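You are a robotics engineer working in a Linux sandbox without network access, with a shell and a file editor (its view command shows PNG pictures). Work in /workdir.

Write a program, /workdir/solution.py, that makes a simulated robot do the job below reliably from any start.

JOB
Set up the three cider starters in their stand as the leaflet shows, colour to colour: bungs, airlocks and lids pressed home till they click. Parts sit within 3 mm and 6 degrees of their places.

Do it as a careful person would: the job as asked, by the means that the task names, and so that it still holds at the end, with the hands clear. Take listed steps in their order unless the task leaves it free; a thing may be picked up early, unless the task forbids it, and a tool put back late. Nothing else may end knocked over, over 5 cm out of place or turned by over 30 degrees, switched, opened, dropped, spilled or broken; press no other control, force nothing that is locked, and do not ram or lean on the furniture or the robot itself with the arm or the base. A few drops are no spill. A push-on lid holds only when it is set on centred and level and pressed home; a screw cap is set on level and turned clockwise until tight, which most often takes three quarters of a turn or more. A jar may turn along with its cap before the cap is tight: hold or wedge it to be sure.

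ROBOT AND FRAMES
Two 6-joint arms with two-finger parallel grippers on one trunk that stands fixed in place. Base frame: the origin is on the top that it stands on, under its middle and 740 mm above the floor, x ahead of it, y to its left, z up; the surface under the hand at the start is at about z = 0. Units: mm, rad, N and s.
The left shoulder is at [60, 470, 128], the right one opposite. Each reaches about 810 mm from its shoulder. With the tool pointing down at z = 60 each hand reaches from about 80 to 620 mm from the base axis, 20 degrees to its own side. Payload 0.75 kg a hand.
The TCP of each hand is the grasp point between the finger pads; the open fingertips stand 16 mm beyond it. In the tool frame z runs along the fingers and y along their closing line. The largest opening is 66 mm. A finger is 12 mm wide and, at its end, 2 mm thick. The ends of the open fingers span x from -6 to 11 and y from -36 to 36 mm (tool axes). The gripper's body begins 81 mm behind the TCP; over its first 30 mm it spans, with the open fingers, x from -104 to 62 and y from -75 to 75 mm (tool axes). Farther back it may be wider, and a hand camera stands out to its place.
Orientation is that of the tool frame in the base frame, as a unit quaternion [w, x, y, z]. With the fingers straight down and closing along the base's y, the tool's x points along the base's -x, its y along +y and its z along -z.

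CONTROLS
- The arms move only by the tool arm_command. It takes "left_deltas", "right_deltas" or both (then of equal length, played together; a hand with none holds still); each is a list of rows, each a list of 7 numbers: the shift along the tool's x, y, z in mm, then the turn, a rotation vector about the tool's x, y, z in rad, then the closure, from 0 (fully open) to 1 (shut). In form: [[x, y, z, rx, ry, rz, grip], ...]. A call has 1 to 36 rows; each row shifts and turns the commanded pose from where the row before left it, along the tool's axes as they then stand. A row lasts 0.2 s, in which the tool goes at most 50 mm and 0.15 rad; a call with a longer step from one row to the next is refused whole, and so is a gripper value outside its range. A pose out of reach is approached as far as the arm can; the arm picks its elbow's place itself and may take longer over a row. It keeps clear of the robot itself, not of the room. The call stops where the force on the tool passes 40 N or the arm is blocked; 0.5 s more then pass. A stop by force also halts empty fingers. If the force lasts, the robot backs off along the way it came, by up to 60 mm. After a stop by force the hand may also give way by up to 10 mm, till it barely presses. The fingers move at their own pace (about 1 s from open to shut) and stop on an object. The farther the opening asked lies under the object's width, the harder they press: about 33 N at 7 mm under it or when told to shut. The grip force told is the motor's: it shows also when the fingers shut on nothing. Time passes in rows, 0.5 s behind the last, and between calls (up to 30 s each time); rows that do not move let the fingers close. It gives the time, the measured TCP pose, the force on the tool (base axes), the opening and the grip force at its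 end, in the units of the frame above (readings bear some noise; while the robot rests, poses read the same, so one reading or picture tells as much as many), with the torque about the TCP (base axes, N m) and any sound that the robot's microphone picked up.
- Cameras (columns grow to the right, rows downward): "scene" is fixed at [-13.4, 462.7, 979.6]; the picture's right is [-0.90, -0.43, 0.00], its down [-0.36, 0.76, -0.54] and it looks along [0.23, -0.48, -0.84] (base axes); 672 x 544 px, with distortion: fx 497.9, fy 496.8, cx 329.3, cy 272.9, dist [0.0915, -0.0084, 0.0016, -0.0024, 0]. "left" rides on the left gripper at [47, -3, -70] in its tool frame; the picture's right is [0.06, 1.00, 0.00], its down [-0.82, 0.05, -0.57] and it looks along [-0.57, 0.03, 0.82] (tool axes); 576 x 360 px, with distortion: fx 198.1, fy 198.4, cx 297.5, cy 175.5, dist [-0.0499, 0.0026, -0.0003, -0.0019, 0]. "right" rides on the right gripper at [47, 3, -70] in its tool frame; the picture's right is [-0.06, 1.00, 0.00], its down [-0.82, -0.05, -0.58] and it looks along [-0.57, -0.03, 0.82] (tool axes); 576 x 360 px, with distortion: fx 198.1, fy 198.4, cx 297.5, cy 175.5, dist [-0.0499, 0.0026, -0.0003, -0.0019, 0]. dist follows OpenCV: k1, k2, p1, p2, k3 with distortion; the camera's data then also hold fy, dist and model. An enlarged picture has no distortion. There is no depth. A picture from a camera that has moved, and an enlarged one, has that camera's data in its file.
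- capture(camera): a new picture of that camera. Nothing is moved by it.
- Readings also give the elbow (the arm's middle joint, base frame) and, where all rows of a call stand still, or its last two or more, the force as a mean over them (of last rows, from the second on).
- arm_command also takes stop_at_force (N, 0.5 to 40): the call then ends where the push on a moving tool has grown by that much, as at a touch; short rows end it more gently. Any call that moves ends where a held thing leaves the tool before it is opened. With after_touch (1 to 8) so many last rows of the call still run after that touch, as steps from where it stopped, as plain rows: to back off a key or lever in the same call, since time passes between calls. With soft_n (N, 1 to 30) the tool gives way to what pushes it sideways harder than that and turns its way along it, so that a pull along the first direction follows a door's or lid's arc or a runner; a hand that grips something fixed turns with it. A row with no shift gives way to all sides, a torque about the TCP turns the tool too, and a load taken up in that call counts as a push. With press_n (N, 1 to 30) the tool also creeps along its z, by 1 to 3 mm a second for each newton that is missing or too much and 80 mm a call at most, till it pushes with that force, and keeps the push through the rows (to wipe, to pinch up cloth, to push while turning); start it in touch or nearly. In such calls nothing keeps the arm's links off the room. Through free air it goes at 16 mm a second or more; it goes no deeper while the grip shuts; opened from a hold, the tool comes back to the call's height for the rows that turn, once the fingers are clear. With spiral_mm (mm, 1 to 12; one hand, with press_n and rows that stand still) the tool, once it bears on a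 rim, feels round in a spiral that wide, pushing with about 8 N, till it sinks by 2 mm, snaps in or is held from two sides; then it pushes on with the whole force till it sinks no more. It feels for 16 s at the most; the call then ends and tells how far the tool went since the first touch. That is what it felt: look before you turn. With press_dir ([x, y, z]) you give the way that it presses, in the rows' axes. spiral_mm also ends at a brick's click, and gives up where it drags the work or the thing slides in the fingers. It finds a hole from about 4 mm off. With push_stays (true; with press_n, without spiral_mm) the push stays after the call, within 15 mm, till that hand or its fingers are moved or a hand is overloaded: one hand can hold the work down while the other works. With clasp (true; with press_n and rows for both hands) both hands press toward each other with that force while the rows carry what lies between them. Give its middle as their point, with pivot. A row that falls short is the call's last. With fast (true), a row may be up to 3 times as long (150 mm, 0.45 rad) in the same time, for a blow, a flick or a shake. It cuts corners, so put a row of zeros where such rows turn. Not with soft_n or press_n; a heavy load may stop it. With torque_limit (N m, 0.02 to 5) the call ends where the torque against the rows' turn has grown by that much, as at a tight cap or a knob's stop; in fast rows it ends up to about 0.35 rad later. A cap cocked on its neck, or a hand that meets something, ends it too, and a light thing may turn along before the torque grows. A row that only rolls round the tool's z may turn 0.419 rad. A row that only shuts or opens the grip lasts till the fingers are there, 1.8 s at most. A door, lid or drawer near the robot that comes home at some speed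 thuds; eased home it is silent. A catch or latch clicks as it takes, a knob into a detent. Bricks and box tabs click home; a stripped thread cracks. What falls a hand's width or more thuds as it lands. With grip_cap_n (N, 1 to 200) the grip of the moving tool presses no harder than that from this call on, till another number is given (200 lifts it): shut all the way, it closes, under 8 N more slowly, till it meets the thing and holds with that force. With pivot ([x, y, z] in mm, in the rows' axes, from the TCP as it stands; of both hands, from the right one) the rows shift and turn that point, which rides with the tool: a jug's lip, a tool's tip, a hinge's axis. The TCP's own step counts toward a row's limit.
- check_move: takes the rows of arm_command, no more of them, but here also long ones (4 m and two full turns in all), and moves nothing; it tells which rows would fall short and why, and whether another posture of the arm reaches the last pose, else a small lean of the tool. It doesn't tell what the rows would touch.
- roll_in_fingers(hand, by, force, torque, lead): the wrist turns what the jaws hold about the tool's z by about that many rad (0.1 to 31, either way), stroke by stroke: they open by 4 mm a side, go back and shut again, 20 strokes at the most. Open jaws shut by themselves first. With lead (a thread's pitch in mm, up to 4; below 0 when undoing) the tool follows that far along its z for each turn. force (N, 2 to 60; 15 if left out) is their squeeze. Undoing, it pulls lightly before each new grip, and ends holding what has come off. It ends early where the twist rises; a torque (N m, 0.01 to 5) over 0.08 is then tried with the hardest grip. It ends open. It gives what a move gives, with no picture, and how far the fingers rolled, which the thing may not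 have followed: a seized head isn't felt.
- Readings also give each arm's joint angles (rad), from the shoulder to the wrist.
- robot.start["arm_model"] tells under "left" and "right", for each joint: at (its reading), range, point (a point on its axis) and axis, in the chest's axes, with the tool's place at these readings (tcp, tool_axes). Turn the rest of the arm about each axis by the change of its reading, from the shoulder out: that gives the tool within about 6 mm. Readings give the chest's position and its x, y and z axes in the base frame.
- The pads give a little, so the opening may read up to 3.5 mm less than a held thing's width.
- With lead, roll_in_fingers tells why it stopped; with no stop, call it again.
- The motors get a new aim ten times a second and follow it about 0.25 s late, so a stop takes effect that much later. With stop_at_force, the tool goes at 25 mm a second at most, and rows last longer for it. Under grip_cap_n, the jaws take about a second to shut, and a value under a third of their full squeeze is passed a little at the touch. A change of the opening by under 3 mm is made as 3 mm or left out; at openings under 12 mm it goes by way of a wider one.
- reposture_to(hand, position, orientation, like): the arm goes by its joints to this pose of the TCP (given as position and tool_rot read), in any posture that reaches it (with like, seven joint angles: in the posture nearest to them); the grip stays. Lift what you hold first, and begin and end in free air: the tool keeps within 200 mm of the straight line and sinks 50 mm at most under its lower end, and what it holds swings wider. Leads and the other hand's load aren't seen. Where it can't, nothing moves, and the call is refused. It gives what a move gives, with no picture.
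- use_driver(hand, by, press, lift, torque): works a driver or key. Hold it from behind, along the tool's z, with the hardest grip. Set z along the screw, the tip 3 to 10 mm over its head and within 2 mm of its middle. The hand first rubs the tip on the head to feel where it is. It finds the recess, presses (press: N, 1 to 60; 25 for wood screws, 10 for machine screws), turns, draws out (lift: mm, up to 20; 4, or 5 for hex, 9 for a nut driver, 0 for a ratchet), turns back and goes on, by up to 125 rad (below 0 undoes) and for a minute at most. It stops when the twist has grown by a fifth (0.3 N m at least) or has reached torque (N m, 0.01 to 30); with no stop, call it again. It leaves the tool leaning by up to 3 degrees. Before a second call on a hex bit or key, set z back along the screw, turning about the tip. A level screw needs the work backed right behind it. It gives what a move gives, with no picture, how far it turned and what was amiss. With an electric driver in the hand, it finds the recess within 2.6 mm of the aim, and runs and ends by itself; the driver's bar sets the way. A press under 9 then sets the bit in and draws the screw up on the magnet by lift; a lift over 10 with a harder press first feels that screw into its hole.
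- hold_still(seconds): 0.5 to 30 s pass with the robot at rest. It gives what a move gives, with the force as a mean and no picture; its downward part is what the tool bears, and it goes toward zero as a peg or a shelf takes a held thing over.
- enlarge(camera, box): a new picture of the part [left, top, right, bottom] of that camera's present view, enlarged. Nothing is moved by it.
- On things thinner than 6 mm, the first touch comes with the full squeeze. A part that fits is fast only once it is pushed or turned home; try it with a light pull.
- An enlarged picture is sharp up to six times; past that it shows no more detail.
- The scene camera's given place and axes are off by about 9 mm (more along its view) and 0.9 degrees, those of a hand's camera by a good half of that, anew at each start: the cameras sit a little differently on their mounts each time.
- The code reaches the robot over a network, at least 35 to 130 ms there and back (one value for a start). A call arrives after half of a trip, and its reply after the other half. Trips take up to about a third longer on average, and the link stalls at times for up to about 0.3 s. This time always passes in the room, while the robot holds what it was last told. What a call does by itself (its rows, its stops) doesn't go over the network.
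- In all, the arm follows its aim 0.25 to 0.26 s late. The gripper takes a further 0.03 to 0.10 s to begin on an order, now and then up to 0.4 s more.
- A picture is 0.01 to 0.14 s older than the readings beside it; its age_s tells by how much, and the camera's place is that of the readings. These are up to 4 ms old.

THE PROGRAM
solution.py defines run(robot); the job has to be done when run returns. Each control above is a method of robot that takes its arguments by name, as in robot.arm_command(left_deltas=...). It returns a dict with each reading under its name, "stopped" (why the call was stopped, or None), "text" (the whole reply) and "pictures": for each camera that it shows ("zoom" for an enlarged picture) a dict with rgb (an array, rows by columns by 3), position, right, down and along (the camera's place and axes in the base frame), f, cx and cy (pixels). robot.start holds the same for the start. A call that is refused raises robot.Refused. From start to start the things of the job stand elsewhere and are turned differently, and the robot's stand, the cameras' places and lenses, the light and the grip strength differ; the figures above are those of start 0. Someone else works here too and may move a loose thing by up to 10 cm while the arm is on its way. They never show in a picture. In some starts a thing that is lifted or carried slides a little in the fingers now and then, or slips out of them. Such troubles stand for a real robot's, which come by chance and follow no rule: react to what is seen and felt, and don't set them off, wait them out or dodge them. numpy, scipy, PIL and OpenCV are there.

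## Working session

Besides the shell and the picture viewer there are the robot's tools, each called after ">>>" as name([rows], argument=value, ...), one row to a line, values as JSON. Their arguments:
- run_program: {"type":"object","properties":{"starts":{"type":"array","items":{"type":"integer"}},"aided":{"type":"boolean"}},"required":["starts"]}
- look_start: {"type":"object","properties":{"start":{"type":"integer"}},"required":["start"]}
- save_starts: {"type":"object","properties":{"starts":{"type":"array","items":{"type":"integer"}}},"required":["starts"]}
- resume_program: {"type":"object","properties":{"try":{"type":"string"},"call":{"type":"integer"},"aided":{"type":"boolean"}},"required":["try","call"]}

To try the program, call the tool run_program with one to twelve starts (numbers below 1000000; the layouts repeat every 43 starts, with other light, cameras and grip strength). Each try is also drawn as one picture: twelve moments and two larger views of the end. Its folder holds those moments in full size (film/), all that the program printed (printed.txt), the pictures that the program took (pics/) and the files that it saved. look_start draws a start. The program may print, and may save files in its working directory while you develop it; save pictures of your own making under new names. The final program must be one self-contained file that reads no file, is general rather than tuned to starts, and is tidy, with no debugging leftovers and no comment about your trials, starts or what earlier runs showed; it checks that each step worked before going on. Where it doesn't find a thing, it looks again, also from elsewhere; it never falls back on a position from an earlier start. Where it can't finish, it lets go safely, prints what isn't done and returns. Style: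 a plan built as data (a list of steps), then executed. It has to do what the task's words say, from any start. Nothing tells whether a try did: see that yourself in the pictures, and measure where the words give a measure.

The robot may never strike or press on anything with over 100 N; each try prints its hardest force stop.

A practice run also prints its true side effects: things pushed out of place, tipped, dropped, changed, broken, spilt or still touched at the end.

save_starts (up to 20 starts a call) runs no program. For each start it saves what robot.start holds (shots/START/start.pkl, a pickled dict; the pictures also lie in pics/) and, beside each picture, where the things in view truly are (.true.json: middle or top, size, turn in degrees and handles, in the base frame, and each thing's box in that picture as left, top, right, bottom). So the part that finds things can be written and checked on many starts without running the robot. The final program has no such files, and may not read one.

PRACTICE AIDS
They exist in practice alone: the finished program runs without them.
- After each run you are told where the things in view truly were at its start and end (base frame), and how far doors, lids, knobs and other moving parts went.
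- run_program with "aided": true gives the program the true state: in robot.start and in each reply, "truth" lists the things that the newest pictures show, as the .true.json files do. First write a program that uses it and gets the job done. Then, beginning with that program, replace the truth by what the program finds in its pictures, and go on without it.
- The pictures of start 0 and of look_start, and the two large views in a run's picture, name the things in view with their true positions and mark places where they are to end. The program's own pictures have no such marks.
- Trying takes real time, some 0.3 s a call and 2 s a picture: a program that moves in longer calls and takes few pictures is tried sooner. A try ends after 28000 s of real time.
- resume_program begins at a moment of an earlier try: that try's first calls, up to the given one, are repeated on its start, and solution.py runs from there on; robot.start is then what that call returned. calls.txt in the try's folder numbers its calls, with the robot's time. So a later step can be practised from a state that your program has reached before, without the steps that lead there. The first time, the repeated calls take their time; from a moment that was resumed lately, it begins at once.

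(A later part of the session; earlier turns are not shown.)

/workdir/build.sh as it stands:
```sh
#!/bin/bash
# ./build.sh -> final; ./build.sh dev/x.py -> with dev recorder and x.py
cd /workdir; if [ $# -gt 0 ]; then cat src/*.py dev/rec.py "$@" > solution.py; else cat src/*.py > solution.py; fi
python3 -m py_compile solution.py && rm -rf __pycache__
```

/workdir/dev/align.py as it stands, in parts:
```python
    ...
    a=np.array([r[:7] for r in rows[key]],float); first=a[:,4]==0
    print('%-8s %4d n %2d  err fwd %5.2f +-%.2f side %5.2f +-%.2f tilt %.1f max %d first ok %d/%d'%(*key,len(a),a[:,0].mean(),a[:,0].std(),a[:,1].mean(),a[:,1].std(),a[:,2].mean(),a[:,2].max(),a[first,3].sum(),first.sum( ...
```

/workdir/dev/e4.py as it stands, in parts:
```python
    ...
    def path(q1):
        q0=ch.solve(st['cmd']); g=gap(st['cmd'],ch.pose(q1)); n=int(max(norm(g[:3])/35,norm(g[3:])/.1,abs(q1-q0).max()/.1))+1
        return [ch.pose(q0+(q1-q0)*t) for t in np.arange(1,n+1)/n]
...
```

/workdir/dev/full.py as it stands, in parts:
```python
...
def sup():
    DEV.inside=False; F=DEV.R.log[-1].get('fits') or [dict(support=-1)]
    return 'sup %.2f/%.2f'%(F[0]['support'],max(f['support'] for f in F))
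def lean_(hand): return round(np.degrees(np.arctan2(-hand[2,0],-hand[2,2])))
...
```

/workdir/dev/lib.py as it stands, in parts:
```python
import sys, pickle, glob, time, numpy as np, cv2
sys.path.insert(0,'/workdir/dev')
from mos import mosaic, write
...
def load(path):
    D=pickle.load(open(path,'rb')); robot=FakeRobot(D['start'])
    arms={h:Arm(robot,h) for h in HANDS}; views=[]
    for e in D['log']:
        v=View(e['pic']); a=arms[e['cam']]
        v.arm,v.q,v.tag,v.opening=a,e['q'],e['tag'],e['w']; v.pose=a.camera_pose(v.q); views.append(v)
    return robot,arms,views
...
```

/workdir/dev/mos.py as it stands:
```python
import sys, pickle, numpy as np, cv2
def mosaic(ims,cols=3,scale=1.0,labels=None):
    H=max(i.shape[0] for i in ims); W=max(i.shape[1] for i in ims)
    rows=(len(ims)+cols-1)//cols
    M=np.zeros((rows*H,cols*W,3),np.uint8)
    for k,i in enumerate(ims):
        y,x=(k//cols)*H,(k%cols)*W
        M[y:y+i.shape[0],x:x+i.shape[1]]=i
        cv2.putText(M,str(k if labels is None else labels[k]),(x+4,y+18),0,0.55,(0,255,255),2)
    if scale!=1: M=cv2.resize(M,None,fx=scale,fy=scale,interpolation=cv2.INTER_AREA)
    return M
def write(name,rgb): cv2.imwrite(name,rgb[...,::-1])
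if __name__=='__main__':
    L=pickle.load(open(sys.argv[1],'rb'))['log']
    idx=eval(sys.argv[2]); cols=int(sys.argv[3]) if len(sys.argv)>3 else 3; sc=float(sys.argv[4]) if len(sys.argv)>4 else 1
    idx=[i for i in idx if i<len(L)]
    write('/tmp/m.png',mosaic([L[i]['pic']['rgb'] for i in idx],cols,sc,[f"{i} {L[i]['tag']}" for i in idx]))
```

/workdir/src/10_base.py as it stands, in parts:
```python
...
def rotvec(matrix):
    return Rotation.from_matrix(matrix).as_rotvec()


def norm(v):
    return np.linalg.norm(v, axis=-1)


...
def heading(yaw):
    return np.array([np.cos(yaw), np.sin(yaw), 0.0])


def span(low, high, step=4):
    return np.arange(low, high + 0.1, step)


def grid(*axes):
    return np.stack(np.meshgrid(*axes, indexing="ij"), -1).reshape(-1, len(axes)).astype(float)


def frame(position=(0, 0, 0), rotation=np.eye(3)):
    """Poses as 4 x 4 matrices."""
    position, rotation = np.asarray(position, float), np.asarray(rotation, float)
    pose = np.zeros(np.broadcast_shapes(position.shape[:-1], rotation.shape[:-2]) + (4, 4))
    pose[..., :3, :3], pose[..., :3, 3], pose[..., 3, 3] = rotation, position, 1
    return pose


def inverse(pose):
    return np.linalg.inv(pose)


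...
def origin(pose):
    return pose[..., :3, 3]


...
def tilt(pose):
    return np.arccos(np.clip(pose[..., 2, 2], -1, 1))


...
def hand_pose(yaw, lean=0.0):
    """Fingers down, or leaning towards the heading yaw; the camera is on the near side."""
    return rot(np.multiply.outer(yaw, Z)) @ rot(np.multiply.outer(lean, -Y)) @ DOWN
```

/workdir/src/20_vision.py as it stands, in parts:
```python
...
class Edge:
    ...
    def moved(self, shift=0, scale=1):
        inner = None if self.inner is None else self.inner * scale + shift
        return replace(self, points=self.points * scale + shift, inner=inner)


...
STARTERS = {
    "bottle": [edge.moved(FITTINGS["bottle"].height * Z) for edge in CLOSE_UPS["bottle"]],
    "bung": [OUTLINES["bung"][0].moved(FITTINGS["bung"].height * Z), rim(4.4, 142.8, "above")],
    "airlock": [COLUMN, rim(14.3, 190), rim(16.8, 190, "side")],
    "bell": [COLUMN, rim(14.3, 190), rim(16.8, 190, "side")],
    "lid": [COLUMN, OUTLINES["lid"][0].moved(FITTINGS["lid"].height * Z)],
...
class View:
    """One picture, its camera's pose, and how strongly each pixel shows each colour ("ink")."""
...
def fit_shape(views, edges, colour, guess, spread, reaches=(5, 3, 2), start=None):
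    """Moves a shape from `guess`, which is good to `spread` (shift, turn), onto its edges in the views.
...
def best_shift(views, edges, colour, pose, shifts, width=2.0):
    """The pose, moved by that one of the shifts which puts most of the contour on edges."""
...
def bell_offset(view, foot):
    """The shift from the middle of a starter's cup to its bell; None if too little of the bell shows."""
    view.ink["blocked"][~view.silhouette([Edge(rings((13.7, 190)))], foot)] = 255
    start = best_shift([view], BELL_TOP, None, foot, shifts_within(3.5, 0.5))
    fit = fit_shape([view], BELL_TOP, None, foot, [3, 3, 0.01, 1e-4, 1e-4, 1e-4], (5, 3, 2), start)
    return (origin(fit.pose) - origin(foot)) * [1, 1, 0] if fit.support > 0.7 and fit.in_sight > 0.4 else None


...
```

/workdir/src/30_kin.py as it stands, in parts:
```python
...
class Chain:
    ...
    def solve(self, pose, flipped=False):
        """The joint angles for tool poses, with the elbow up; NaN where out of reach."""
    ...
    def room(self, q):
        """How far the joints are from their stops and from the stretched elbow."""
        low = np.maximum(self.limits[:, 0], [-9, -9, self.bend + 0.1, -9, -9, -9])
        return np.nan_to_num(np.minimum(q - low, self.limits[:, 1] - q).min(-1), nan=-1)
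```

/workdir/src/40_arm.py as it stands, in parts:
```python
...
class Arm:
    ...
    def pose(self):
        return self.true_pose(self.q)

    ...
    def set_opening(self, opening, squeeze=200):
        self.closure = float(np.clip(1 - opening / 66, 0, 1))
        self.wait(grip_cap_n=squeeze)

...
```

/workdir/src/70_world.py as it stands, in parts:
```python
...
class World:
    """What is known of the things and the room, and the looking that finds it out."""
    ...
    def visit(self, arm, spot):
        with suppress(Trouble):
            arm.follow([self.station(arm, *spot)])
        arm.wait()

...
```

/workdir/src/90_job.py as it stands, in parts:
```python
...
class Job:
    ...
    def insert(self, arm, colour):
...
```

View /tmp/m.png

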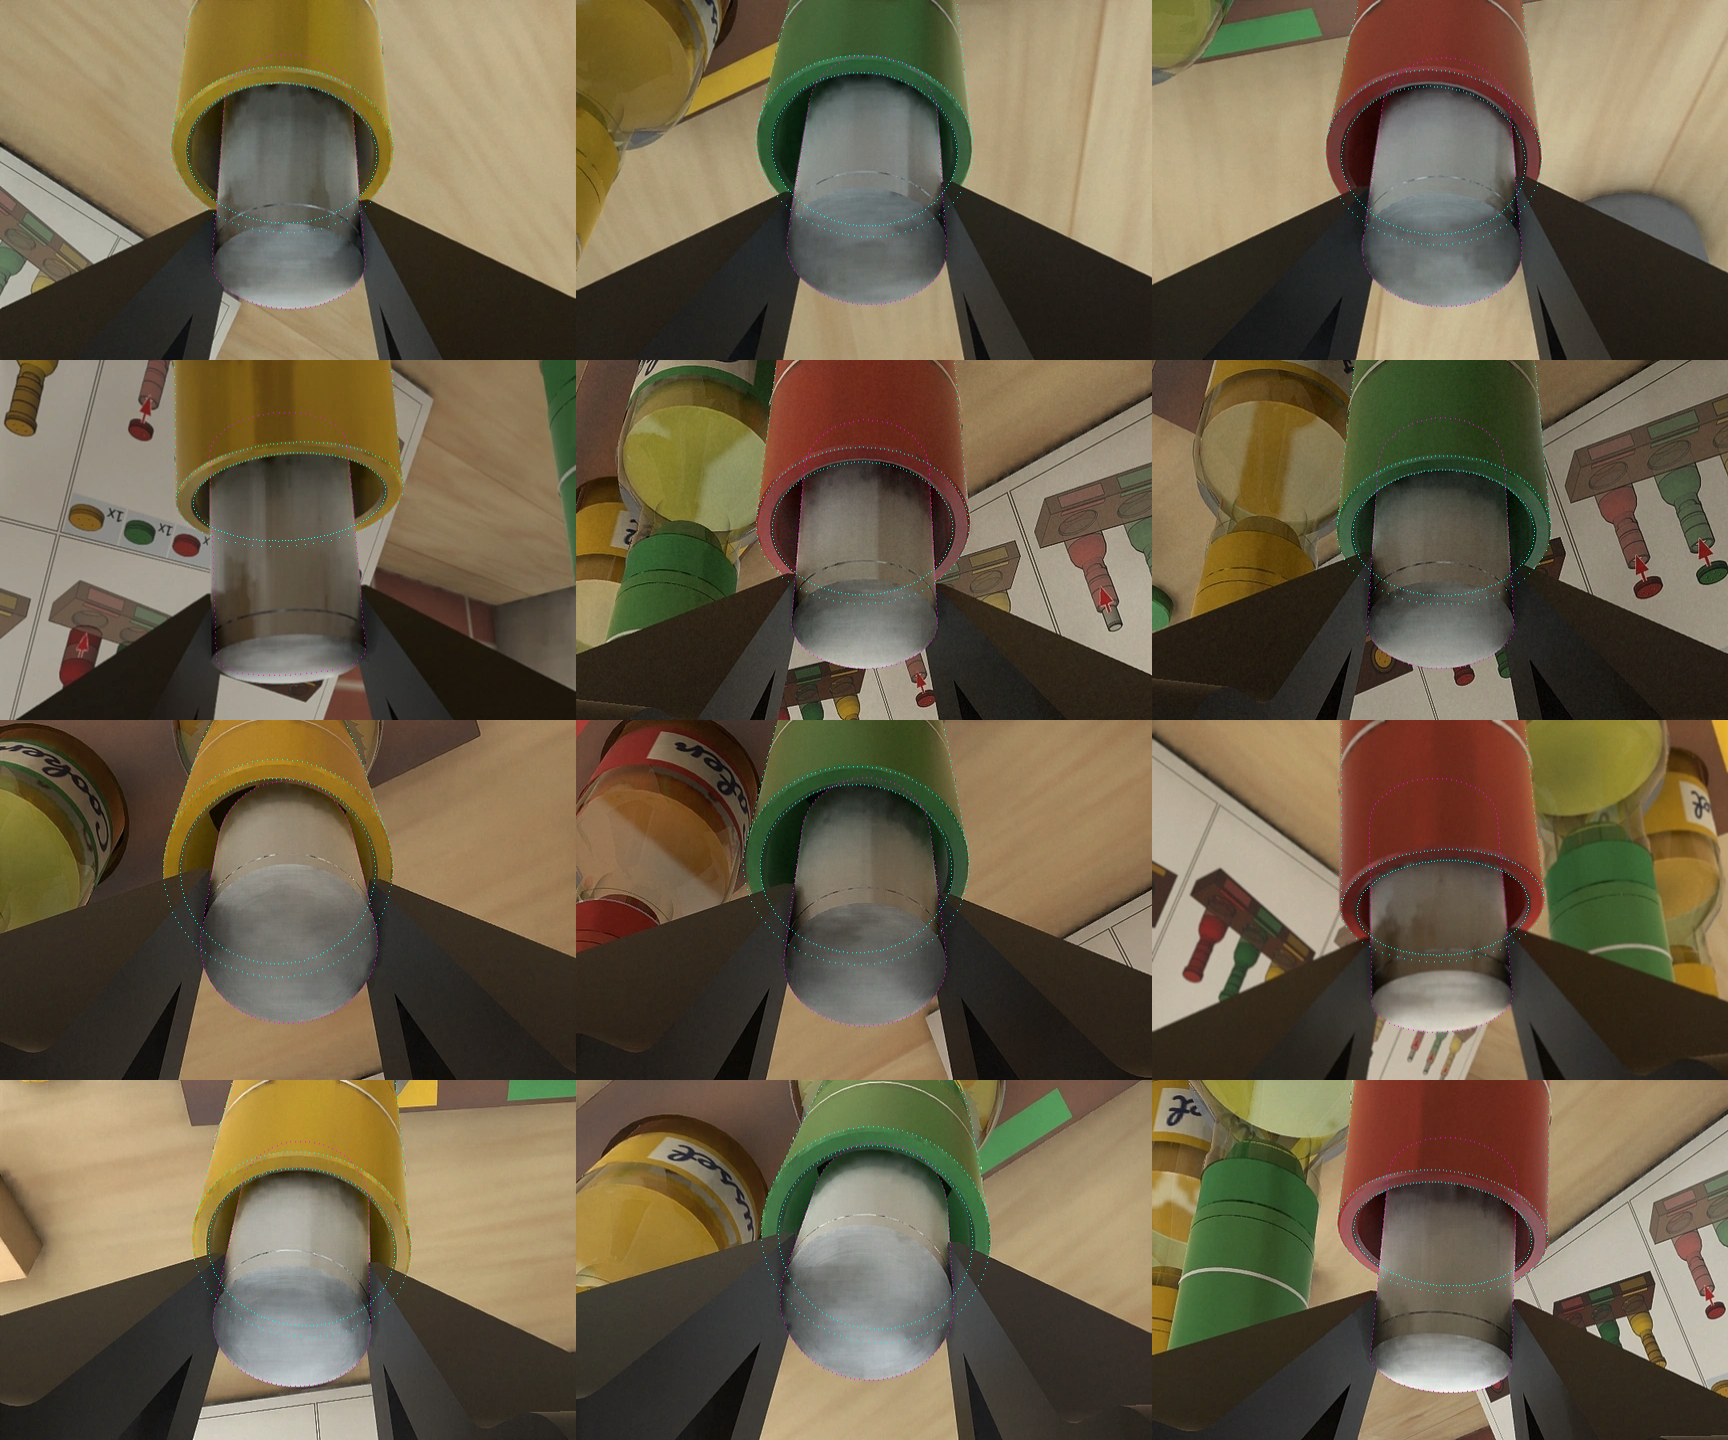

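```bash
cd /workdir && cat > dev/pm.py <<'E'
import cv2,numpy as np,sys,glob
run=sys.argv[1]; ims=[]
for n in map(int,sys.argv[2:]):
    f=glob.glob('/workdir/runs/%s/pics/%03d_*.png'%(run,n))
    im=cv2.resize(cv2.imread(f[0]),(384,240),interpolation=cv2.INTER_AREA)
    cv2.putText(im,str(n),(4,20),0,0.7,(255,255,255),2); ims.append(im)
while len(ims)%4: ims.append(0*ims[0])
cv2.imwrite('/tmp/m.png',np.vstack([np.hstack(ims[i:i+4]) for i in range(0,len(ims),4)]))
E
python3 dev/pm.py 035_start33 591 596 612 648 672 685 708 717 727 739 771 778 790 803 817 847 855 865 879
```

```text
(no output)
```

View /tmp/m.png

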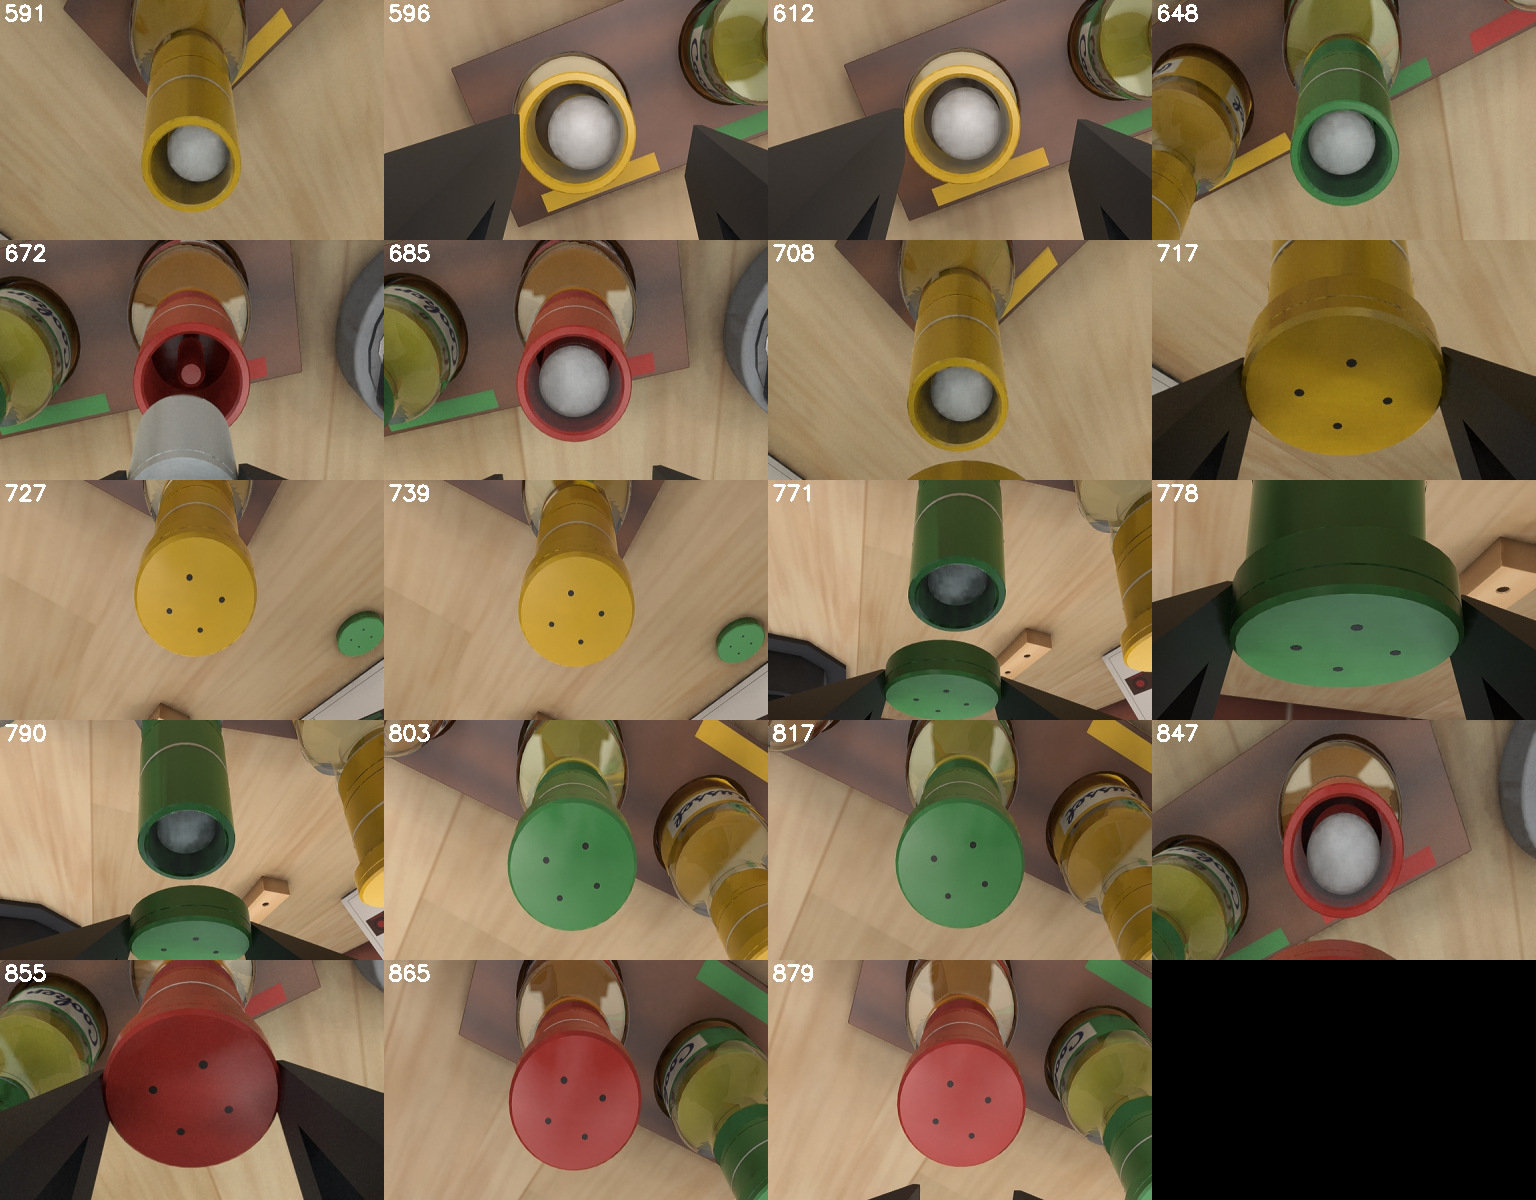

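```bash
cd /workdir && export OMP_NUM_THREADS=1 OPENBLAS_NUM_THREADS=1; cat > /tmp/s4.py <<'E'
import sys,json; sys.path.insert(0,'/workdir/dev')
from lib import *
def pic(run,n):
    f=glob.glob('/workdir/runs/%s/pics/%03d_*.png'%(run,n))[0]; p=json.load(open(f[:-3]+'json')); p['rgb']=cv2.imread(f)[...,::-1].copy(); return p
for n,w,c,xy in ((591,575,'yellow',(325,0)),(596,575,'yellow',(325,0)),(612,575,'yellow',(325,0)),(648,635,'green',(230,-13)),(685,671,'red',(138,-29)),(847,844,'red',(138,-29))):
    v=View(pic('035_start33',n),View(pic('035_start33',w)).light); v.ink['blocked'][:]=0
    E=STARTERS['bell']; E=[e.moved(-190*Z) for e in E]; foot=frame([*xy,190])
    st=best_shift([v],E,c,foot,grid(span(-30,30,1),span(-30,30,1),[-8,0,8]),3)
    f=fit_shape([v],E,c,st,[5,5,8,.08,.08,.001],(8,5,3,2,2))
    print(n,'sup %.2f'%f.support,'tilt %.1f'%np.degrees(tilt(f.pose)),end=' ')
    v.pose=inverse(f.pose@frame(-190*Z))@v.pose; o=bell_offset(v,frame()); print(o,None if o is None else round(norm(o),2),'cam',origin(v.pose).round(0))
E
python3 /tmp/s4.py; ls runs/*/log.pkl | wc -l; cat > /tmp/s5.py <<'E'
import pickle,glob,numpy as np
out=[]
for p in sorted(glob.glob('/workdir/runs/02[156]_*/log.pkl')):
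    try: L=pickle.load(open(p,'rb'))['log']
    except Exception: continue
    S={}
    for e in L:
        T=e['reply'].get('truth') or []
        for b in [t for t in T if t['name']=='float bell' and abs(t['centre'][2]-165)<1.5]:
            for a in [t for t in T if t['name'].endswith('airlock') and np.linalg.norm(np.subtract(t['centre'],b['centre']))<12]:
                lid=any(t['name']==a['name']+' lid' and t['centre'][2]==189 for t in T)
                S.setdefault(a['name'],{}).setdefault(lid,[]).append(np.subtract(b['centre'],a['centre'])[:2])
    for k,s in S.items():
        if len(s)==2: out.append(np.r_[s[False][0],s[True][-1]])
out=np.array(out); d=out[:,2:]-out[:,:2]; print(len(out),'changes',np.unique(np.abs(d).max(1),return_counts=True)); print(out[np.abs(d).max(1)>=2])
E
python3 /tmp/s5.py
```

```text
591 sup 0.76 tilt 3.3 [-1.85  1.51  0.  ] 2.39 cam [-50. -65. 318.]
596 sup 0.84 tilt 9.6 [-2.14 -0.66  0.  ] 2.24 cam [ -8.  22. 343.]
612 sup 0.88 tilt 10.3 [-1.18 -1.35 -0.  ] 1.8 cam [ -9.  27. 346.]
648 sup 0.77 tilt 2.6 [ 0.6  -0.86 -0.  ] 1.05 cam [-22. -62. 327.]
685 sup 0.95 tilt 2.1 [ 0.3   1.31 -0.  ] 1.35 cam [ -7. -47. 344.]
847 sup 0.84 tilt 1.8 [ 0.38  1.22 -0.  ] 1.28 cam [ -5. -22. 348.]
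94
87 changes (array([0., 1., 2., 3., 4.]), array([30, 42, 13,  1,  1]))
[[-1.  1.  1.  0.]
 [-1.  2.  0.  0.]
 [ 0.  1.  2.  0.]
 [-1. -3.  0. -1.]
 [ 1.  0. -1.  0.]
 [-2.  0.  0. -1.]
 [ 2.  1.  2. -1.]
 [-1.  1. -1. -1.]
 [ 0. -2.  0.  1.]
 [ 0.  2. -2. -2.]
 [-2.  3.  0.  1.]
 [ 1.  0.  1.  2.]
 [-1.  1.  1.  0.]
 [ 1. -1.  2.  1.]
 [ 1.  0.  2.  2.]]
```

>>> run_program(starts=[37], aided=true)

```text
start 37: the program ran to its end; ended at 217 s after 102 calls; force stops 0; side effects: none; picture: runs/036_start37/film.png
truly, at the start (base frame, mm): bottle stand middle [345.0, 120.0, 16.0], turned 97.0 degrees; yellow starter bottle middle [355.0, 560.0, 61.0], turned 0.0 degrees; float bell middle [376.0, -187.0, 17.0], turned 153.0 degrees; green starter bottle middle [408.0, 425.0, 61.0], turned 71.0 degrees; float bell middle [254.0, -168.0, 17.0], turned -30.0 degrees; red starter bottle middle [210.0, 340.0, 61.0], turned -108.0 degrees; float bell middle [269.0, -101.0, 17.0], turned 79.0 degrees; yellow bung middle [377.0, 322.0, 13.0], turned 62.0 degrees; yellow airlock middle [467.0, 132.0, 17.0], turned 56.0 degrees; yellow airlock lid middle [522.0, -82.0, 6.0], turned -13.0 degrees; green bung middle [173.0, 556.0, 13.0], turned -156.0 degrees; green airlock middle [599.0, -89.0, 17.0], turned -47.0 degrees; green airlock lid middle [471.0, -2.0, 6.0], turned 64.0 degrees; red bung middle [156.0, 173.0, 13.0], turned -82.0 degrees; red airlock middle [115.0, 37.0, 17.0], turned 88.0 degrees; red airlock lid middle [156.0, -45.0, 6.0], turned -116.0 degrees
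truly, at the end (base frame, mm): bottle stand middle [345.0, 120.0, 16.0], turned 97.0 degrees; yellow starter bottle middle [355.0, 560.0, 61.0], turned 0.0 degrees; float bell middle [376.0, -187.0, 17.0], turned 153.0 degrees; green starter bottle middle [408.0, 425.0, 61.0], turned 71.0 degrees; float bell middle [254.0, -168.0, 17.0], turned -30.0 degrees; red starter bottle middle [210.0, 340.0, 61.0], turned -108.0 degrees; float bell middle [269.0, -101.0, 17.0], turned 79.0 degrees; yellow bung middle [377.0, 322.0, 13.0], turned 62.0 degrees; yellow airlock middle [467.0, 132.0, 17.0], turned 56.0 degrees; yellow airlock lid middle [522.0, -82.0, 6.0], turned -13.0 degrees; green bung middle [173.0, 556.0, 13.0], turned -156.0 degrees; green airlock middle [599.0, -89.0, 17.0], turned -47.0 degrees; green airlock lid middle [471.0, -2.0, 6.0], turned 64.0 degrees; red bung middle [156.0, 173.0, 13.0], turned -82.0 degrees; red airlock middle [115.0, 37.0, 17.0], turned 88.0 degrees; red airlock lid middle [156.0, -45.0, 6.0], turned -116.0 degrees
right_tool_rot: [0.005, -0.096, 0.995, -0.001]
right_force: [1.0, -0.4, 0.0]
right_moment: [-0.03, -0.01, 0.01]
right_gripper_width: 66.0
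right_finger_force: 0.1
right_joint angles: [0.201, -0.372, 0.0, 1.864, -0.003
Trouble: the left arm cannot get there
t: 175.5
left_position: [191.4, 532.8, 80.6]
left_tool_rot: [-0.044, 0.923, -0.285, -0.254]
left_force: [1.0, -0.9, 2.5]
left_moment: [-0.08, -0.25, 0.0]
left_gripper_width: 38.1
left_finger_force: 0.1
left_joint angles: [-0.079, -0.26, 0.0, 2.471, -0.267, 1.391, 2.573]
left_elbow: [40.1, 468.0, 432.9]
left hand out of reach, approached as far as the arm can: row 29 (row 29: the arm would meet the robot's body; short by 9.0 mm and 0.052 rad)
right_position: [302.5, -421.4, 253.0]
right_tool_rot: [0.006, -0.096, 0.995, 0.0]
right_force: [0.5, 0.8, -0.3]
right_moment: [0.02, -0.04, -0.01]
right_gripper_width: 66.0
right_finger_force: 0.1
right_joint angles: [0.201, -0.374, 0.0, 1.864, -0.003, 
Trouble: the left arm cannot get there
t: 196.0
left_position: [180.9, 552.0, 93.4]
left_tool_rot: [-0.086, 0.918, -0.247, -0.298]
left_force: [0.7, -0.4, 3.1]
left_moment: [0.0, -0.26, -0.11]
left_gripper_width: 38.1
left_finger_force: 0.1
left_joint angles: [-0.094, -0.257, 0.0, 2.464, 2.78, -1.47, -0.485]
left_elbow: [42.1, 467.8, 433.0]
left hand out of reach, approached as far as the arm can: row 28 (row 28: the arm would meet the robot's body; short by 9.0 mm and 0.035 rad)
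right_position: [302.6, -421.1, 253.6]
right_tool_rot: [0.006, -0.095, 0.995, 0.0]
right_force: [-0.3, -0.8, -0.3]
right_moment: [-0.03, -0.01, 0.0]
right_gripper_width: 66.0
right_finger_force: 0.2
right_joint angles: [0.201, -0.374, 0.0, 1.864, -0.002,
Trouble: the left arm cannot get there
t: 216.8
left_position: [182.3, 547.7, 87.5]
left_tool_rot: [-0.074, 0.921, -0.255, -0.286]
left_force: [0.3, -0.3, 3.3]
left_moment: [-0.06, -0.29, -0.02]
left_gripper_width: 38.1
left_finger_force: 0.1
left_joint angles: [-0.098, -0.257, 0.0, 2.475, -0.337, 1.438, 2.637]
left_elbow: [41.0, 467.9, 433.0]
left hand out of reach, approached as far as the arm can: row 32 (row 32: the arm would meet the robot's body; short by 5.0 mm and 0.035 rad)
right_position: [302.5, -421.1, 253.7]
right_tool_rot: [0.007, -0.095, 0.995, 0.0]
right_force: [0.1, -0.4, -0.3]
right_moment: [0.02, 0.03, -0.02]
right_gripper_width: 66.0
right_finger_force: 0.1
right_joint angles: [0.199, -0.374, 0.0, 1.864, -0.00
Trouble: the left arm cannot get there
ABORT
calls 102 t 216.8
```

```bash
cd /workdir; cut -c1-210 runs/036_start37/trace.txt; grep -l "robot's body" runs/*/printed.txt runs/*/trace.txt | head -20
```

```text
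  68 t  92 PICK green bung green False
  71 t 131   at left [178. 554.  89.] q [ 0.09 -0.22  2.47  0.35  1.46 -2.65] miss [ 4.2 -0.5  0.3]
  73 t 131   see_part green bung sup 1.00/1.00 moved [-1.7  0.4 -0.5] est-true [-1.1 -1.  -0.5] tilt 0/0 true [173. 556.  13.]
  74 t 133     ?? left hand out of reach, approached as far as the arm can row 1 (row 1: the arm would meet the robot's body; short by 10.0 mm and 0.0 rad) | rows 3 q [ 0.09 -0.22  2.47  0.34  1.46 -2.65]
  74 t 133 RECOVER the left arm cannot get there
  78 t 137 PICK green bung green False
  81 t 155     ?? left hand out of reach, approached as far as the arm can row 34 (row 34: the arm would meet the robot's body; short by 18.0 mm and 0.0 rad) | rows 34 q [ 0.1  -0.29  2.46 -2.79 -1.55  0.51]
  81 t 155 RECOVER the left arm cannot get there
  85 t 159 PICK green bung green False
  88 t 176     ?? left hand out of reach, approached as far as the arm can row 29 (row 29: the arm would meet the robot's body; short by 9.0 mm and 0.052 rad) | rows 30 q [ 0.08 -0.26  2.47  0.27  1.39 -2.57]
  88 t 176 RECOVER the left arm cannot get there
  92 t 179 PICK green bung green False
  95 t 196     ?? left hand out of reach, approached as far as the arm can row 28 (row 28: the arm would meet the robot's body; short by 9.0 mm and 0.035 rad) | rows 28 q [ 0.1  -0.26  2.46 -2.78 -1.47  0.48]
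  95 t 196 RECOVER the left arm cannot get there
  99 t 200 PICK green bung green False
 102 t 217     ?? left hand out of reach, approached as far as the arm can row 32 (row 32: the arm would meet the robot's body; short by 5.0 mm and 0.035 rad) | rows 32 q [ 0.1  -0.26  2.47  0.34  1.44 -2.64]
 102 t 217 RECOVER the left arm cannot get there
runs/036_start37/printed.txt
runs/036_start37/trace.txt
```

```bash
cd /workdir && export OMP_NUM_THREADS=1 OPENBLAS_NUM_THREADS=1; cat > /tmp/s6.py <<'E'
import pickle,glob,numpy as np
np.set_printoptions(suppress=True,precision=2,linewidth=200)
for p in sorted(glob.glob('/workdir/runs/*/log.pkl')):
    try: D=pickle.load(open(p,'rb')); L=D['log']
    except Exception: continue
    for i,e in enumerate(L):
        r=e.get('reply') if isinstance(e,dict) else None
        if not r: continue
        for k in r:
            if 'out of reach' in k:
                h=k.split()[0]; print(p.split('/')[-2],i,e.get('tag'),h,np.array(r[h+'_position']),np.array(r[h+'_joint angles'])[[0,1,3,4,5,6]],r[h+'_gripper_width'],str(r[k])[:110])
E
python3 /tmp/s6.py | cut -c1-240 | tail -50
```

```text
019_start1 490 part green airlock right [ 195.7 -383.6   57.4] [ 0.09 -0.36  2.62 -2.72 -1.13 -2.3 ] 50.2 row 1 (row 1: the arm would meet the robot's body; short by 10.0 mm and 0.0 rad)
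019_start1 491 part green airlock right [ 195.6 -383.6   57.4] [ 0.09 -0.36  2.62 -2.72 -1.13 -2.3 ] 50.2 row 1 (row 1: the arm would meet the robot's body; short by 10.0 mm and 0.0 rad)
019_start1 492 part green airlock right [ 195.5 -383.6   57.3] [ 0.09 -0.36  2.62 -2.72 -1.13 -2.3 ] 50.2 row 1 (row 1: the arm would meet the robot's body; short by 8.0 mm and 0.0 rad)
019_start1 493 part green airlock right [ 195.4 -383.6   57.2] [ 0.09 -0.36  2.62 -2.72 -1.13 -2.3 ] 50.2 row 1 (row 1: the arm would meet the robot's body; short by 7.0 mm and 0.0 rad)
019_start1 494 part green airlock right [ 195.4 -383.5   57.4] [ 0.09 -0.36  2.62 -2.72 -1.13 -2.3 ] 50.2 row 1 (row 1: the arm would meet the robot's body; short by 7.0 mm and 0.0 rad)
019_start1 495 part green airlock right [ 195.4 -383.5   57.3] [ 0.09 -0.36  2.62 -2.72 -1.13 -2.3 ] 50.2 row 1 (row 1: the arm would meet the robot's body; short by 8.0 mm and 0.0 rad)
019_start1 508 part green airlock right [ 195.  -383.    60.2] [-0.04 -0.24  2.59  0.51  1.24  0.65] 50.0 row 3 (row 3: the arm would meet the robot's body; short by 9.0 mm and 0.0 rad)
019_start1 509 part green airlock right [ 194.  -382.9   59.4] [-0.04 -0.24  2.59  0.51  1.24  0.65] 50.0 row 1 (row 1: the arm would meet the robot's body; short by 4.0 mm and 0.0 rad)
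019_start1 510 part green airlock right [ 193.8 -382.9   59.3] [-0.04 -0.24  2.59  0.51  1.24  0.65] 50.0 row 1 (row 1: the arm would meet the robot's body; short by 9.0 mm and 0.0 rad)
019_start1 511 part green airlock right [ 193.7 -382.9   59.3] [-0.04 -0.24  2.59  0.51  1.24  0.65] 50.0 row 1 (row 1: the arm would meet the robot's body; short by 9.0 mm and 0.0 rad)
019_start1 512 part green airlock right [ 193.6 -382.9   59.2] [-0.04 -0.24  2.59  0.51  1.24  0.65] 50.0 row 1 (row 1: the arm would meet the robot's body; short by 9.0 mm and 0.0 rad)
019_start1 515 part green airlock right [ 193.6 -383.    59. ] [-0.04 -0.24  2.59  0.51  1.24  0.65] 50.0 row 1 (row 1: the arm would meet the robot's body; short by 10.0 mm and 0.0 rad)
019_start1 516 part green airlock right [ 193.5 -383.    59. ] [-0.04 -0.24  2.59  0.51  1.24  0.65] 50.0 row 1 (row 1: the arm would meet the robot's body; short by 10.0 mm and 0.0 rad)
019_start1 517 part green airlock right [ 193.4 -383.    58.9] [-0.04 -0.24  2.59  0.51  1.24  0.65] 50.0 row 1 (row 1: the arm would meet the robot's body; short by 7.0 mm and 0.0 rad)
019_start1 518 part green airlock right [ 193.3 -383.    58.8] [-0.04 -0.24  2.59  0.51  1.24  0.65] 50.0 row 1 (row 1: the arm would meet the robot's body; short by 8.0 mm and 0.0 rad)
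019_start1 519 part green airlock right [ 193.2 -383.    58.8] [-0.04 -0.24  2.59  0.51  1.24  0.65] 50.0 row 1 (row 1: the arm would meet the robot's body; short by 8.0 mm and 0.0 rad)
019_start1 520 part green airlock right [ 193.2 -383.    58.7] [-0.04 -0.24  2.59  0.51  1.24  0.65] 50.0 row 1 (row 1: the arm would meet the robot's body; short by 8.0 mm and 0.0 rad)
019_start1 533 part green airlock right [ 197.9 -384.1   54.8] [-0.04 -0.23  2.59 -2.63 -1.21 -2.51] 49.4 row 3 (row 3: the arm would meet the robot's body; short by 8.0 mm and 0.0 rad)
019_start1 534 part green airlock right [ 197.8 -384.2   54.7] [-0.04 -0.23  2.59 -2.63 -1.21 -2.51] 49.4 row 1 (row 1: the arm would meet the robot's body; short by 7.0 mm and 0.0 rad)
019_start1 535 part green airlock right [ 197.9 -384.2   54.3] [-0.04 -0.22  2.59 -2.63 -1.21 -2.51] 49.4 row 1 (row 1: the arm would meet the robot's body; short by 5.0 mm and 0.0 rad)
019_start1 536 part green airlock right [ 197.8 -384.2   54.2] [-0.04 -0.22  2.6  -2.63 -1.21 -2.51] 49.4 row 1 (row 1: the arm would meet the robot's body; short by 7.0 mm and 0.0 rad)
019_start1 537 part green airlock right [ 197.6 -384.3   54.1] [-0.04 -0.22  2.6  -2.63 -1.21 -2.51] 49.4 row 1 (row 1: the arm would meet the robot's body; short by 7.0 mm and 0.0 rad)
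019_start1 540 part green airlock right [ 197.4 -384.3   53.9] [-0.04 -0.22  2.6  -2.63 -1.2  -2.51] 49.4 row 1 (row 1: the arm would meet the robot's body; short by 8.0 mm and 0.0 rad)
019_start1 541 part green airlock right [ 197.4 -384.3   53.8] [-0.04 -0.22  2.6  -2.62 -1.2  -2.51] 49.4 row 1 (row 1: the arm would meet the robot's body; short by 12.0 mm and 0.0 rad)
019_start1 542 part green airlock right [ 197.3 -384.3   53.6] [-0.04 -0.22  2.6  -2.62 -1.2  -2.51] 49.4 row 1 (row 1: the arm would meet the robot's body; short by 7.0 mm and 0.0 rad)
019_start1 543 part green airlock right [ 197.2 -384.3   53.5] [-0.04 -0.22  2.6  -2.62 -1.2  -2.51] 49.4 row 1 (row 1: the arm would meet the robot's body; short by 7.0 mm and 0.0 rad)
019_start1 544 part green airlock right [ 197.2 -384.2   53.4] [-0.04 -0.22  2.6  -2.62 -1.2  -2.51] 49.4 row 1 (row 1: the arm would meet the robot's body; short by 7.0 mm and 0.0 rad)
019_start1 545 part green airlock right [ 197.1 -384.2   53.3] [-0.04 -0.22  2.6  -2.62 -1.2  -2.51] 49.4 row 1 (row 1: the arm would meet the robot's body; short by 7.0 mm and 0.0 rad)
019_start1 558 part green airlock right [ 194.5 -383.3   60.4] [-0.04 -0.24  2.59  0.51  1.24  0.65] 49.6 row 3 (row 3: the arm would meet the robot's body; short by 8.0 mm and 0.0 rad)
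019_start1 559 part green airlock right [ 193.5 -383.5   59.8] [-0.04 -0.24  2.59  0.51  1.24  0.65] 49.6 row 1 (row 1: the arm would meet the robot's body; short by 4.0 mm and 0.0 rad)
019_start1 560 part green airlock right [ 193.4 -383.5   59.7] [-0.04 -0.24  2.59  0.51  1.24  0.65] 49.6 row 1 (row 1: the arm would meet the robot's body; short by 5.0 mm and 0.0 rad)
019_start1 561 part green airlock right [ 193.3 -383.5   59.6] [-0.04 -0.24  2.59  0.51  1.24  0.65] 49.6 row 1 (row 1: the arm would meet the robot's body; short by 4.0 mm and 0.0 rad)
019_start1 562 part green airlock right [ 193.2 -383.5   59.5] [-0.04 -0.24  2.6   0.51  1.24  0.65] 49.6 row 1 (row 1: the arm would meet the robot's body; short by 4.0 mm and 0.0 rad)
019_start1 565 part green airlock right [ 192.9 -383.7   59.1] [-0.04 -0.24  2.6   0.51  1.24  0.64] 49.6 row 1 (row 1: the arm would meet the robot's body; short by 10.0 mm and 0.0 rad)
019_start1 566 part green airlock right [ 192.9 -383.7   59.1] [-0.04 -0.24  2.6   0.51  1.24  0.64] 49.6 row 1 (row 1: the arm would meet the robot's body; short by 10.0 mm and 0.0 rad)
019_start1 567 part green airlock right [ 192.9 -383.7   59. ] [-0.04 -0.24  2.6   0.51  1.24  0.64] 49.6 row 1 (row 1: the arm would meet the robot's body; short by 8.0 mm and 0.0 rad)
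019_start1 568 part green airlock right [ 192.8 -383.7   59. ] [-0.04 -0.24  2.6   0.51  1.24  0.64] 49.6 row 1 (row 1: the arm would meet the robot's body; short by 8.0 mm and 0.0 rad)
019_start1 569 part green airlock right [ 192.8 -383.7   59. ] [-0.04 -0.24  2.6   0.51  1.24  0.64] 49.6 row 1 (row 1: the arm would meet the robot's body; short by 7.0 mm and 0.0 rad)
019_start1 570 part green airlock right [ 192.8 -383.7   58.9] [-0.04 -0.24  2.6   0.51  1.24  0.64] 49.6 row 1 (row 1: the arm would meet the robot's body; short by 8.0 mm and 0.0 rad)
025_start48 636 held bell left [374.5  89.4 210. ] [ 0.93  0.82  0.36 -0.15  2.18 -0.27] 20.2 row 24 (row 24: joint 5 at its end (1 is at the shoulder); short by 8.0 mm and 0.052 rad)
025_start56 703 held bell left [344.7 105.2 258.5] [ 0.91  0.64  0.51 -0.01  2.19 -0.11] 20.7 row 1 (row 1: joint 5 at its end (1 is at the shoulder); short by 4.0 mm and 0.017 rad)
025_start60 624 put red airlock right [ 469.7 -344.7  154.6] [ 0.3  -0.15  2.31 -0.15  0.02  1.31] 31.9 row 8 (row 8: the arm can't take that pose from this posture; short by 3.0 mm and 0.017 rad)
026_start51 656 part bell right [ 162.7 -357.7   54.4] [ 0.43 -0.22  2.54  0.32  1.23 -2.61] 38.1 row 1 (row 1: the arm would meet the robot's body; short by 8.0 mm and 0.0 rad)
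026_start61 127 part red bottle left [467.2 330.9 205.1] [0.31 0.62 0.79 0.04 2.19 0.07] 52.2 row 4 (row 4: joint 5 at its end (1 is at the shoulder); short by 10.0 mm and 0.0 rad)
026_start91 589 put red airlock left [534.3 168.6 239.7] [ 0.57  0.12  1.82  0.81 -0.   -0.61] 32.0 row 3 (row 3: the arm can't take that pose from this posture; short by 6.0 mm and 0.017 rad)
036_start37 73 part green bung left [181.  548.7  86.7] [-0.09 -0.23  2.47 -0.35  1.46  2.65] 38.1 row 1 (row 1: the arm would meet the robot's body; short by 10.0 mm and 0.0 rad)
036_start37 80 pick green bung left [170.8 550.4 107.4] [-0.1  -0.29  2.45  2.79 -1.55 -0.51] 38.1 row 34 (row 34: the arm would meet the robot's body; short by 18.0 mm and 0.0 rad)
036_start37 87 pick green bung left [191.4 532.8  80.6] [-0.08 -0.26  2.47 -0.27  1.39  2.57] 38.1 row 29 (row 29: the arm would meet the robot's body; short by 9.0 mm and 0.052 rad)
036_start37 94 pick green bung left [180.9 552.   93.4] [-0.09 -0.26  2.46  2.78 -1.47 -0.48] 38.1 row 28 (row 28: the arm would meet the robot's body; short by 9.0 mm and 0.035 rad)
036_start37 101 pick green bung left [182.3 547.7  87.5] [-0.1  -0.26  2.48 -0.34  1.44  2.64] 38.1 row 32 (row 32: the arm would meet the robot's body; short by 5.0 mm and 0.035 rad)
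```

```bash
cd /workdir && cat > dev/body.py <<'E'

# ---- experiment: ask check_move where the robot keeps its hand from its own base
def run(robot):
    w = World(robot); rng = np.random.default_rng(int(abs(robot.start['left_position'][0]) * 10)); out = []
    for arm in w.arms: w.visit(arm, w.PARK)
    for arm in w.arms:
        n = 0
        while n < 450:
            bearing = rng.uniform(-1.7, 1.7); z = rng.choice([rng.uniform(8, 45), rng.uniform(45, 130)]); lean = np.radians(rng.uniform(-40, 70))
            yaw = bearing + (np.pi if lean > 0 else 0) + rng.normal() * 0.9
            if n % 50 == 0: arm.set_opening(rng.choice([38, 50, 57, 66]))
            radii = np.linspace(235, 90, 30)
            poses = frame(arm.chain.shoulder * [1, 1, 0] + radii[:, None] * heading(bearing) + z * Z, hand_pose(yaw, lean))
            q = arm.chain.solve(poses)
            if not (arm.chain.room(q[:8]) > 0.05).all() or abs(np.diff(q[:8], axis=0)).max() > 0.3 or abs(q[0, 4]) < 0.3: continue
            lead = arm.chain.pose(np.linspace(arm.q, q[0], 7))
            P = np.r_[lead[:-1], poses]; s = inverse(P[:-1]) @ P[1:]
            rows = np.c_[origin(s), rotvec(s[:, :3, :3]), np.full(len(s), arm.closure)]
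            n += 1
            try: r = robot.check_move(**{arm.name + '_deltas': rows.tolist()})
            except robot.Refused as e: print('refused', e); continue
            if len(out) < 4: print(r['text'][:600]); print('--')
            out.append(dict(arm=arm.name, poses=poses, q=q, opening=arm.opening, text=r['text']))
    pickle.dump(dict(out=out, start=robot.start), open('body.pkl', 'wb'))
E
./build.sh dev/body.py
```

```text
(no output)
```

>>> run_program(starts=[37,1], aided=true)

```text
start 37: the program ran to its end; ended at 128 s after 924 calls; force stops 0; side effects: none; picture: runs/037_start37/film.png
truly, at the start (base frame, mm): bottle stand middle [345.0, 120.0, 16.0], turned 97.0 degrees; yellow starter bottle middle [355.0, 560.0, 61.0], turned 0.0 degrees; float bell middle [376.0, -187.0, 17.0], turned 153.0 degrees; green starter bottle middle [408.0, 425.0, 61.0], turned 71.0 degrees; float bell middle [254.0, -168.0, 17.0], turned -30.0 degrees; red starter bottle middle [210.0, 340.0, 61.0], turned -108.0 degrees; float bell middle [269.0, -101.0, 17.0], turned 79.0 degrees; yellow bung middle [377.0, 322.0, 13.0], turned 62.0 degrees; yellow airlock middle [467.0, 132.0, 17.0], turned 56.0 degrees; yellow airlock lid middle [522.0, -82.0, 6.0], turned -13.0 degrees; green bung middle [173.0, 556.0, 13.0], turned -156.0 degrees; green airlock middle [599.0, -89.0, 17.0], turned -47.0 degrees; green airlock lid middle [471.0, -2.0, 6.0], turned 64.0 degrees; red bung middle [156.0, 173.0, 13.0], turned -82.0 degrees; red airlock middle [115.0, 37.0, 17.0], turned 88.0 degrees; red airlock lid middle [156.0, -45.0, 6.0], turned -116.0 degrees
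truly, at the end (base frame, mm): bottle stand middle [345.0, 120.0, 16.0], turned 97.0 degrees; yellow starter bottle middle [355.0, 560.0, 61.0], turned 0.0 degrees; float bell middle [376.0, -187.0, 17.0], turned 153.0 degrees; green starter bottle middle [408.0, 425.0, 61.0], turned 71.0 degrees; float bell middle [254.0, -168.0, 17.0], turned -30.0 degrees; red starter bottle middle [210.0, 340.0, 61.0], turned -108.0 degrees; float bell middle [269.0, -101.0, 17.0], turned 79.0 degrees; yellow bung middle [377.0, 322.0, 13.0], turned 62.0 degrees; yellow airlock middle [467.0, 132.0, 17.0], turned 56.0 degrees; yellow airlock lid middle [522.0, -82.0, 6.0], turned -13.0 degrees; green bung middle [173.0, 556.0, 13.0], turned -156.0 degrees; green airlock middle [599.0, -89.0, 17.0], turned -47.0 degrees; green airlock lid middle [471.0, -2.0, 6.0], turned 64.0 degrees; red bung middle [156.0, 173.0, 13.0], turned -82.0 degrees; red airlock middle [115.0, 37.0, 17.0], turned 88.0 degrees; red airlock lid middle [156.0, -45.0, 6.0], turned -116.0 degrees
left hand would fall short: row 21, 22, 23, 24, 25, 26, 27, 28, 29, 30, 31, 32, 33, 34, 35 (row 21: the arm would meet the robot's body; short by 8.0 mm and 0.0 rad; no clear posture reaches the last pose from here)
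--
left hand would fall short: row 24, 25, 26, 27, 28, 29, 30, 31, 32, 33, 34, 35 (row 24: the arm would meet the robot's body; short by 4.0 mm and 0.0 rad; no clear posture reaches the last pose from here)
--
left hand would fall short: row 29, 30, 31, 32, 33, 34, 35 (row 29: the arm would meet the robot's body; short by 5.0 mm and 0.0 rad; no clear posture reaches the last pose from here; it does with the tool turned by [-0.07, 0.524, 0.0] rad about the base axes)
--
every row is in reach
--

start 1: the program ran to its end; ended at 78 s after 925 calls; force stops 0; side effects: none; picture: runs/037_start1/film.png
truly, at the start (base frame, mm): bottle stand middle [427.0, 84.0, 16.0], turned 104.0 degrees; yellow starter bottle middle [202.0, 440.0, 61.0], turned -108.0 degrees; float bell middle [193.0, -158.0, 17.0], turned -31.0 degrees; green starter bottle middle [482.0, 324.0, 61.0], turned -84.0 degrees; float bell middle [254.0, -162.0, 17.0], turned 93.0 degrees; red starter bottle middle [217.0, 177.0, 61.0], turned -77.0 degrees; float bell middle [116.0, -181.0, 17.0], turned 76.0 degrees; yellow bung middle [267.0, 265.0, 13.0], turned 164.0 degrees; yellow airlock middle [277.0, -68.0, 17.0], turned -121.0 degrees; yellow airlock lid middle [192.0, -17.0, 6.0], turned 139.0 degrees; green bung middle [218.0, 96.0, 13.0], turned 91.0 degrees; green airlock middle [189.0, -378.0, 17.0], turned -56.0 degrees; green airlock lid middle [502.0, -236.0, 6.0], turned -14.0 degrees; red bung middle [331.0, 324.0, 13.0], turned -106.0 degrees; red airlock middle [333.0, -428.0, 17.0], turned 73.0 degrees; red airlock lid middle [339.0, -183.0, 6.0], turned 134.0 degrees
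truly, at the end (base frame, mm): bottle stand middle [427.0, 84.0, 16.0], turned 104.0 degrees; yellow starter bottle middle [202.0, 440.0, 61.0], turned -108.0 degrees; float bell middle [193.0, -158.0, 17.0], turned -31.0 degrees; green starter bottle middle [482.0, 324.0, 61.0], turned -84.0 degrees; float bell middle [254.0, -162.0, 17.0], turned 93.0 degrees; red starter bottle middle [217.0, 177.0, 61.0], turned -77.0 degrees; float bell middle [116.0, -181.0, 17.0], turned 76.0 degrees; yellow bung middle [267.0, 265.0, 13.0], turned 164.0 degrees; yellow airlock middle [277.0, -68.0, 17.0], turned -121.0 degrees; yellow airlock lid middle [192.0, -17.0, 6.0], turned 139.0 degrees; green bung middle [218.0, 96.0, 13.0], turned 91.0 degrees; green airlock middle [189.0, -378.0, 17.0], turned -56.0 degrees; green airlock lid middle [502.0, -236.0, 6.0], turned -14.0 degrees; red bung middle [331.0, 324.0, 13.0], turned -106.0 degrees; red airlock middle [333.0, -428.0, 17.0], turned 73.0 degrees; red airlock lid middle [339.0, -183.0, 6.0], turned 134.0 degrees
every row is in reach
--
left hand would fall short: row 26, 27, 28, 29, 30, 31, 32, 33, 34, 35 (row 26: the arm would meet the robot's body; short by 7.0 mm and 0.0 rad; no clear posture reaches the last pose from here)
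--
left hand would fall short: row 23, 24, 25, 26, 27, 28, 29, 30, 31, 32, 33, 34, 35 (row 23: the arm would meet the robot's body; short by 4.0 mm and 0.0 rad; no clear posture reaches the last pose from here)
--
left hand would fall short: row 22, 23, 24, 25, 26, 27, 28, 29, 30, 31, 32, 33, 34, 35 (row 22: the arm would meet the robot's body; short by 6.0 mm and 0.0 rad; no clear posture reaches the last pose from here)
--
```

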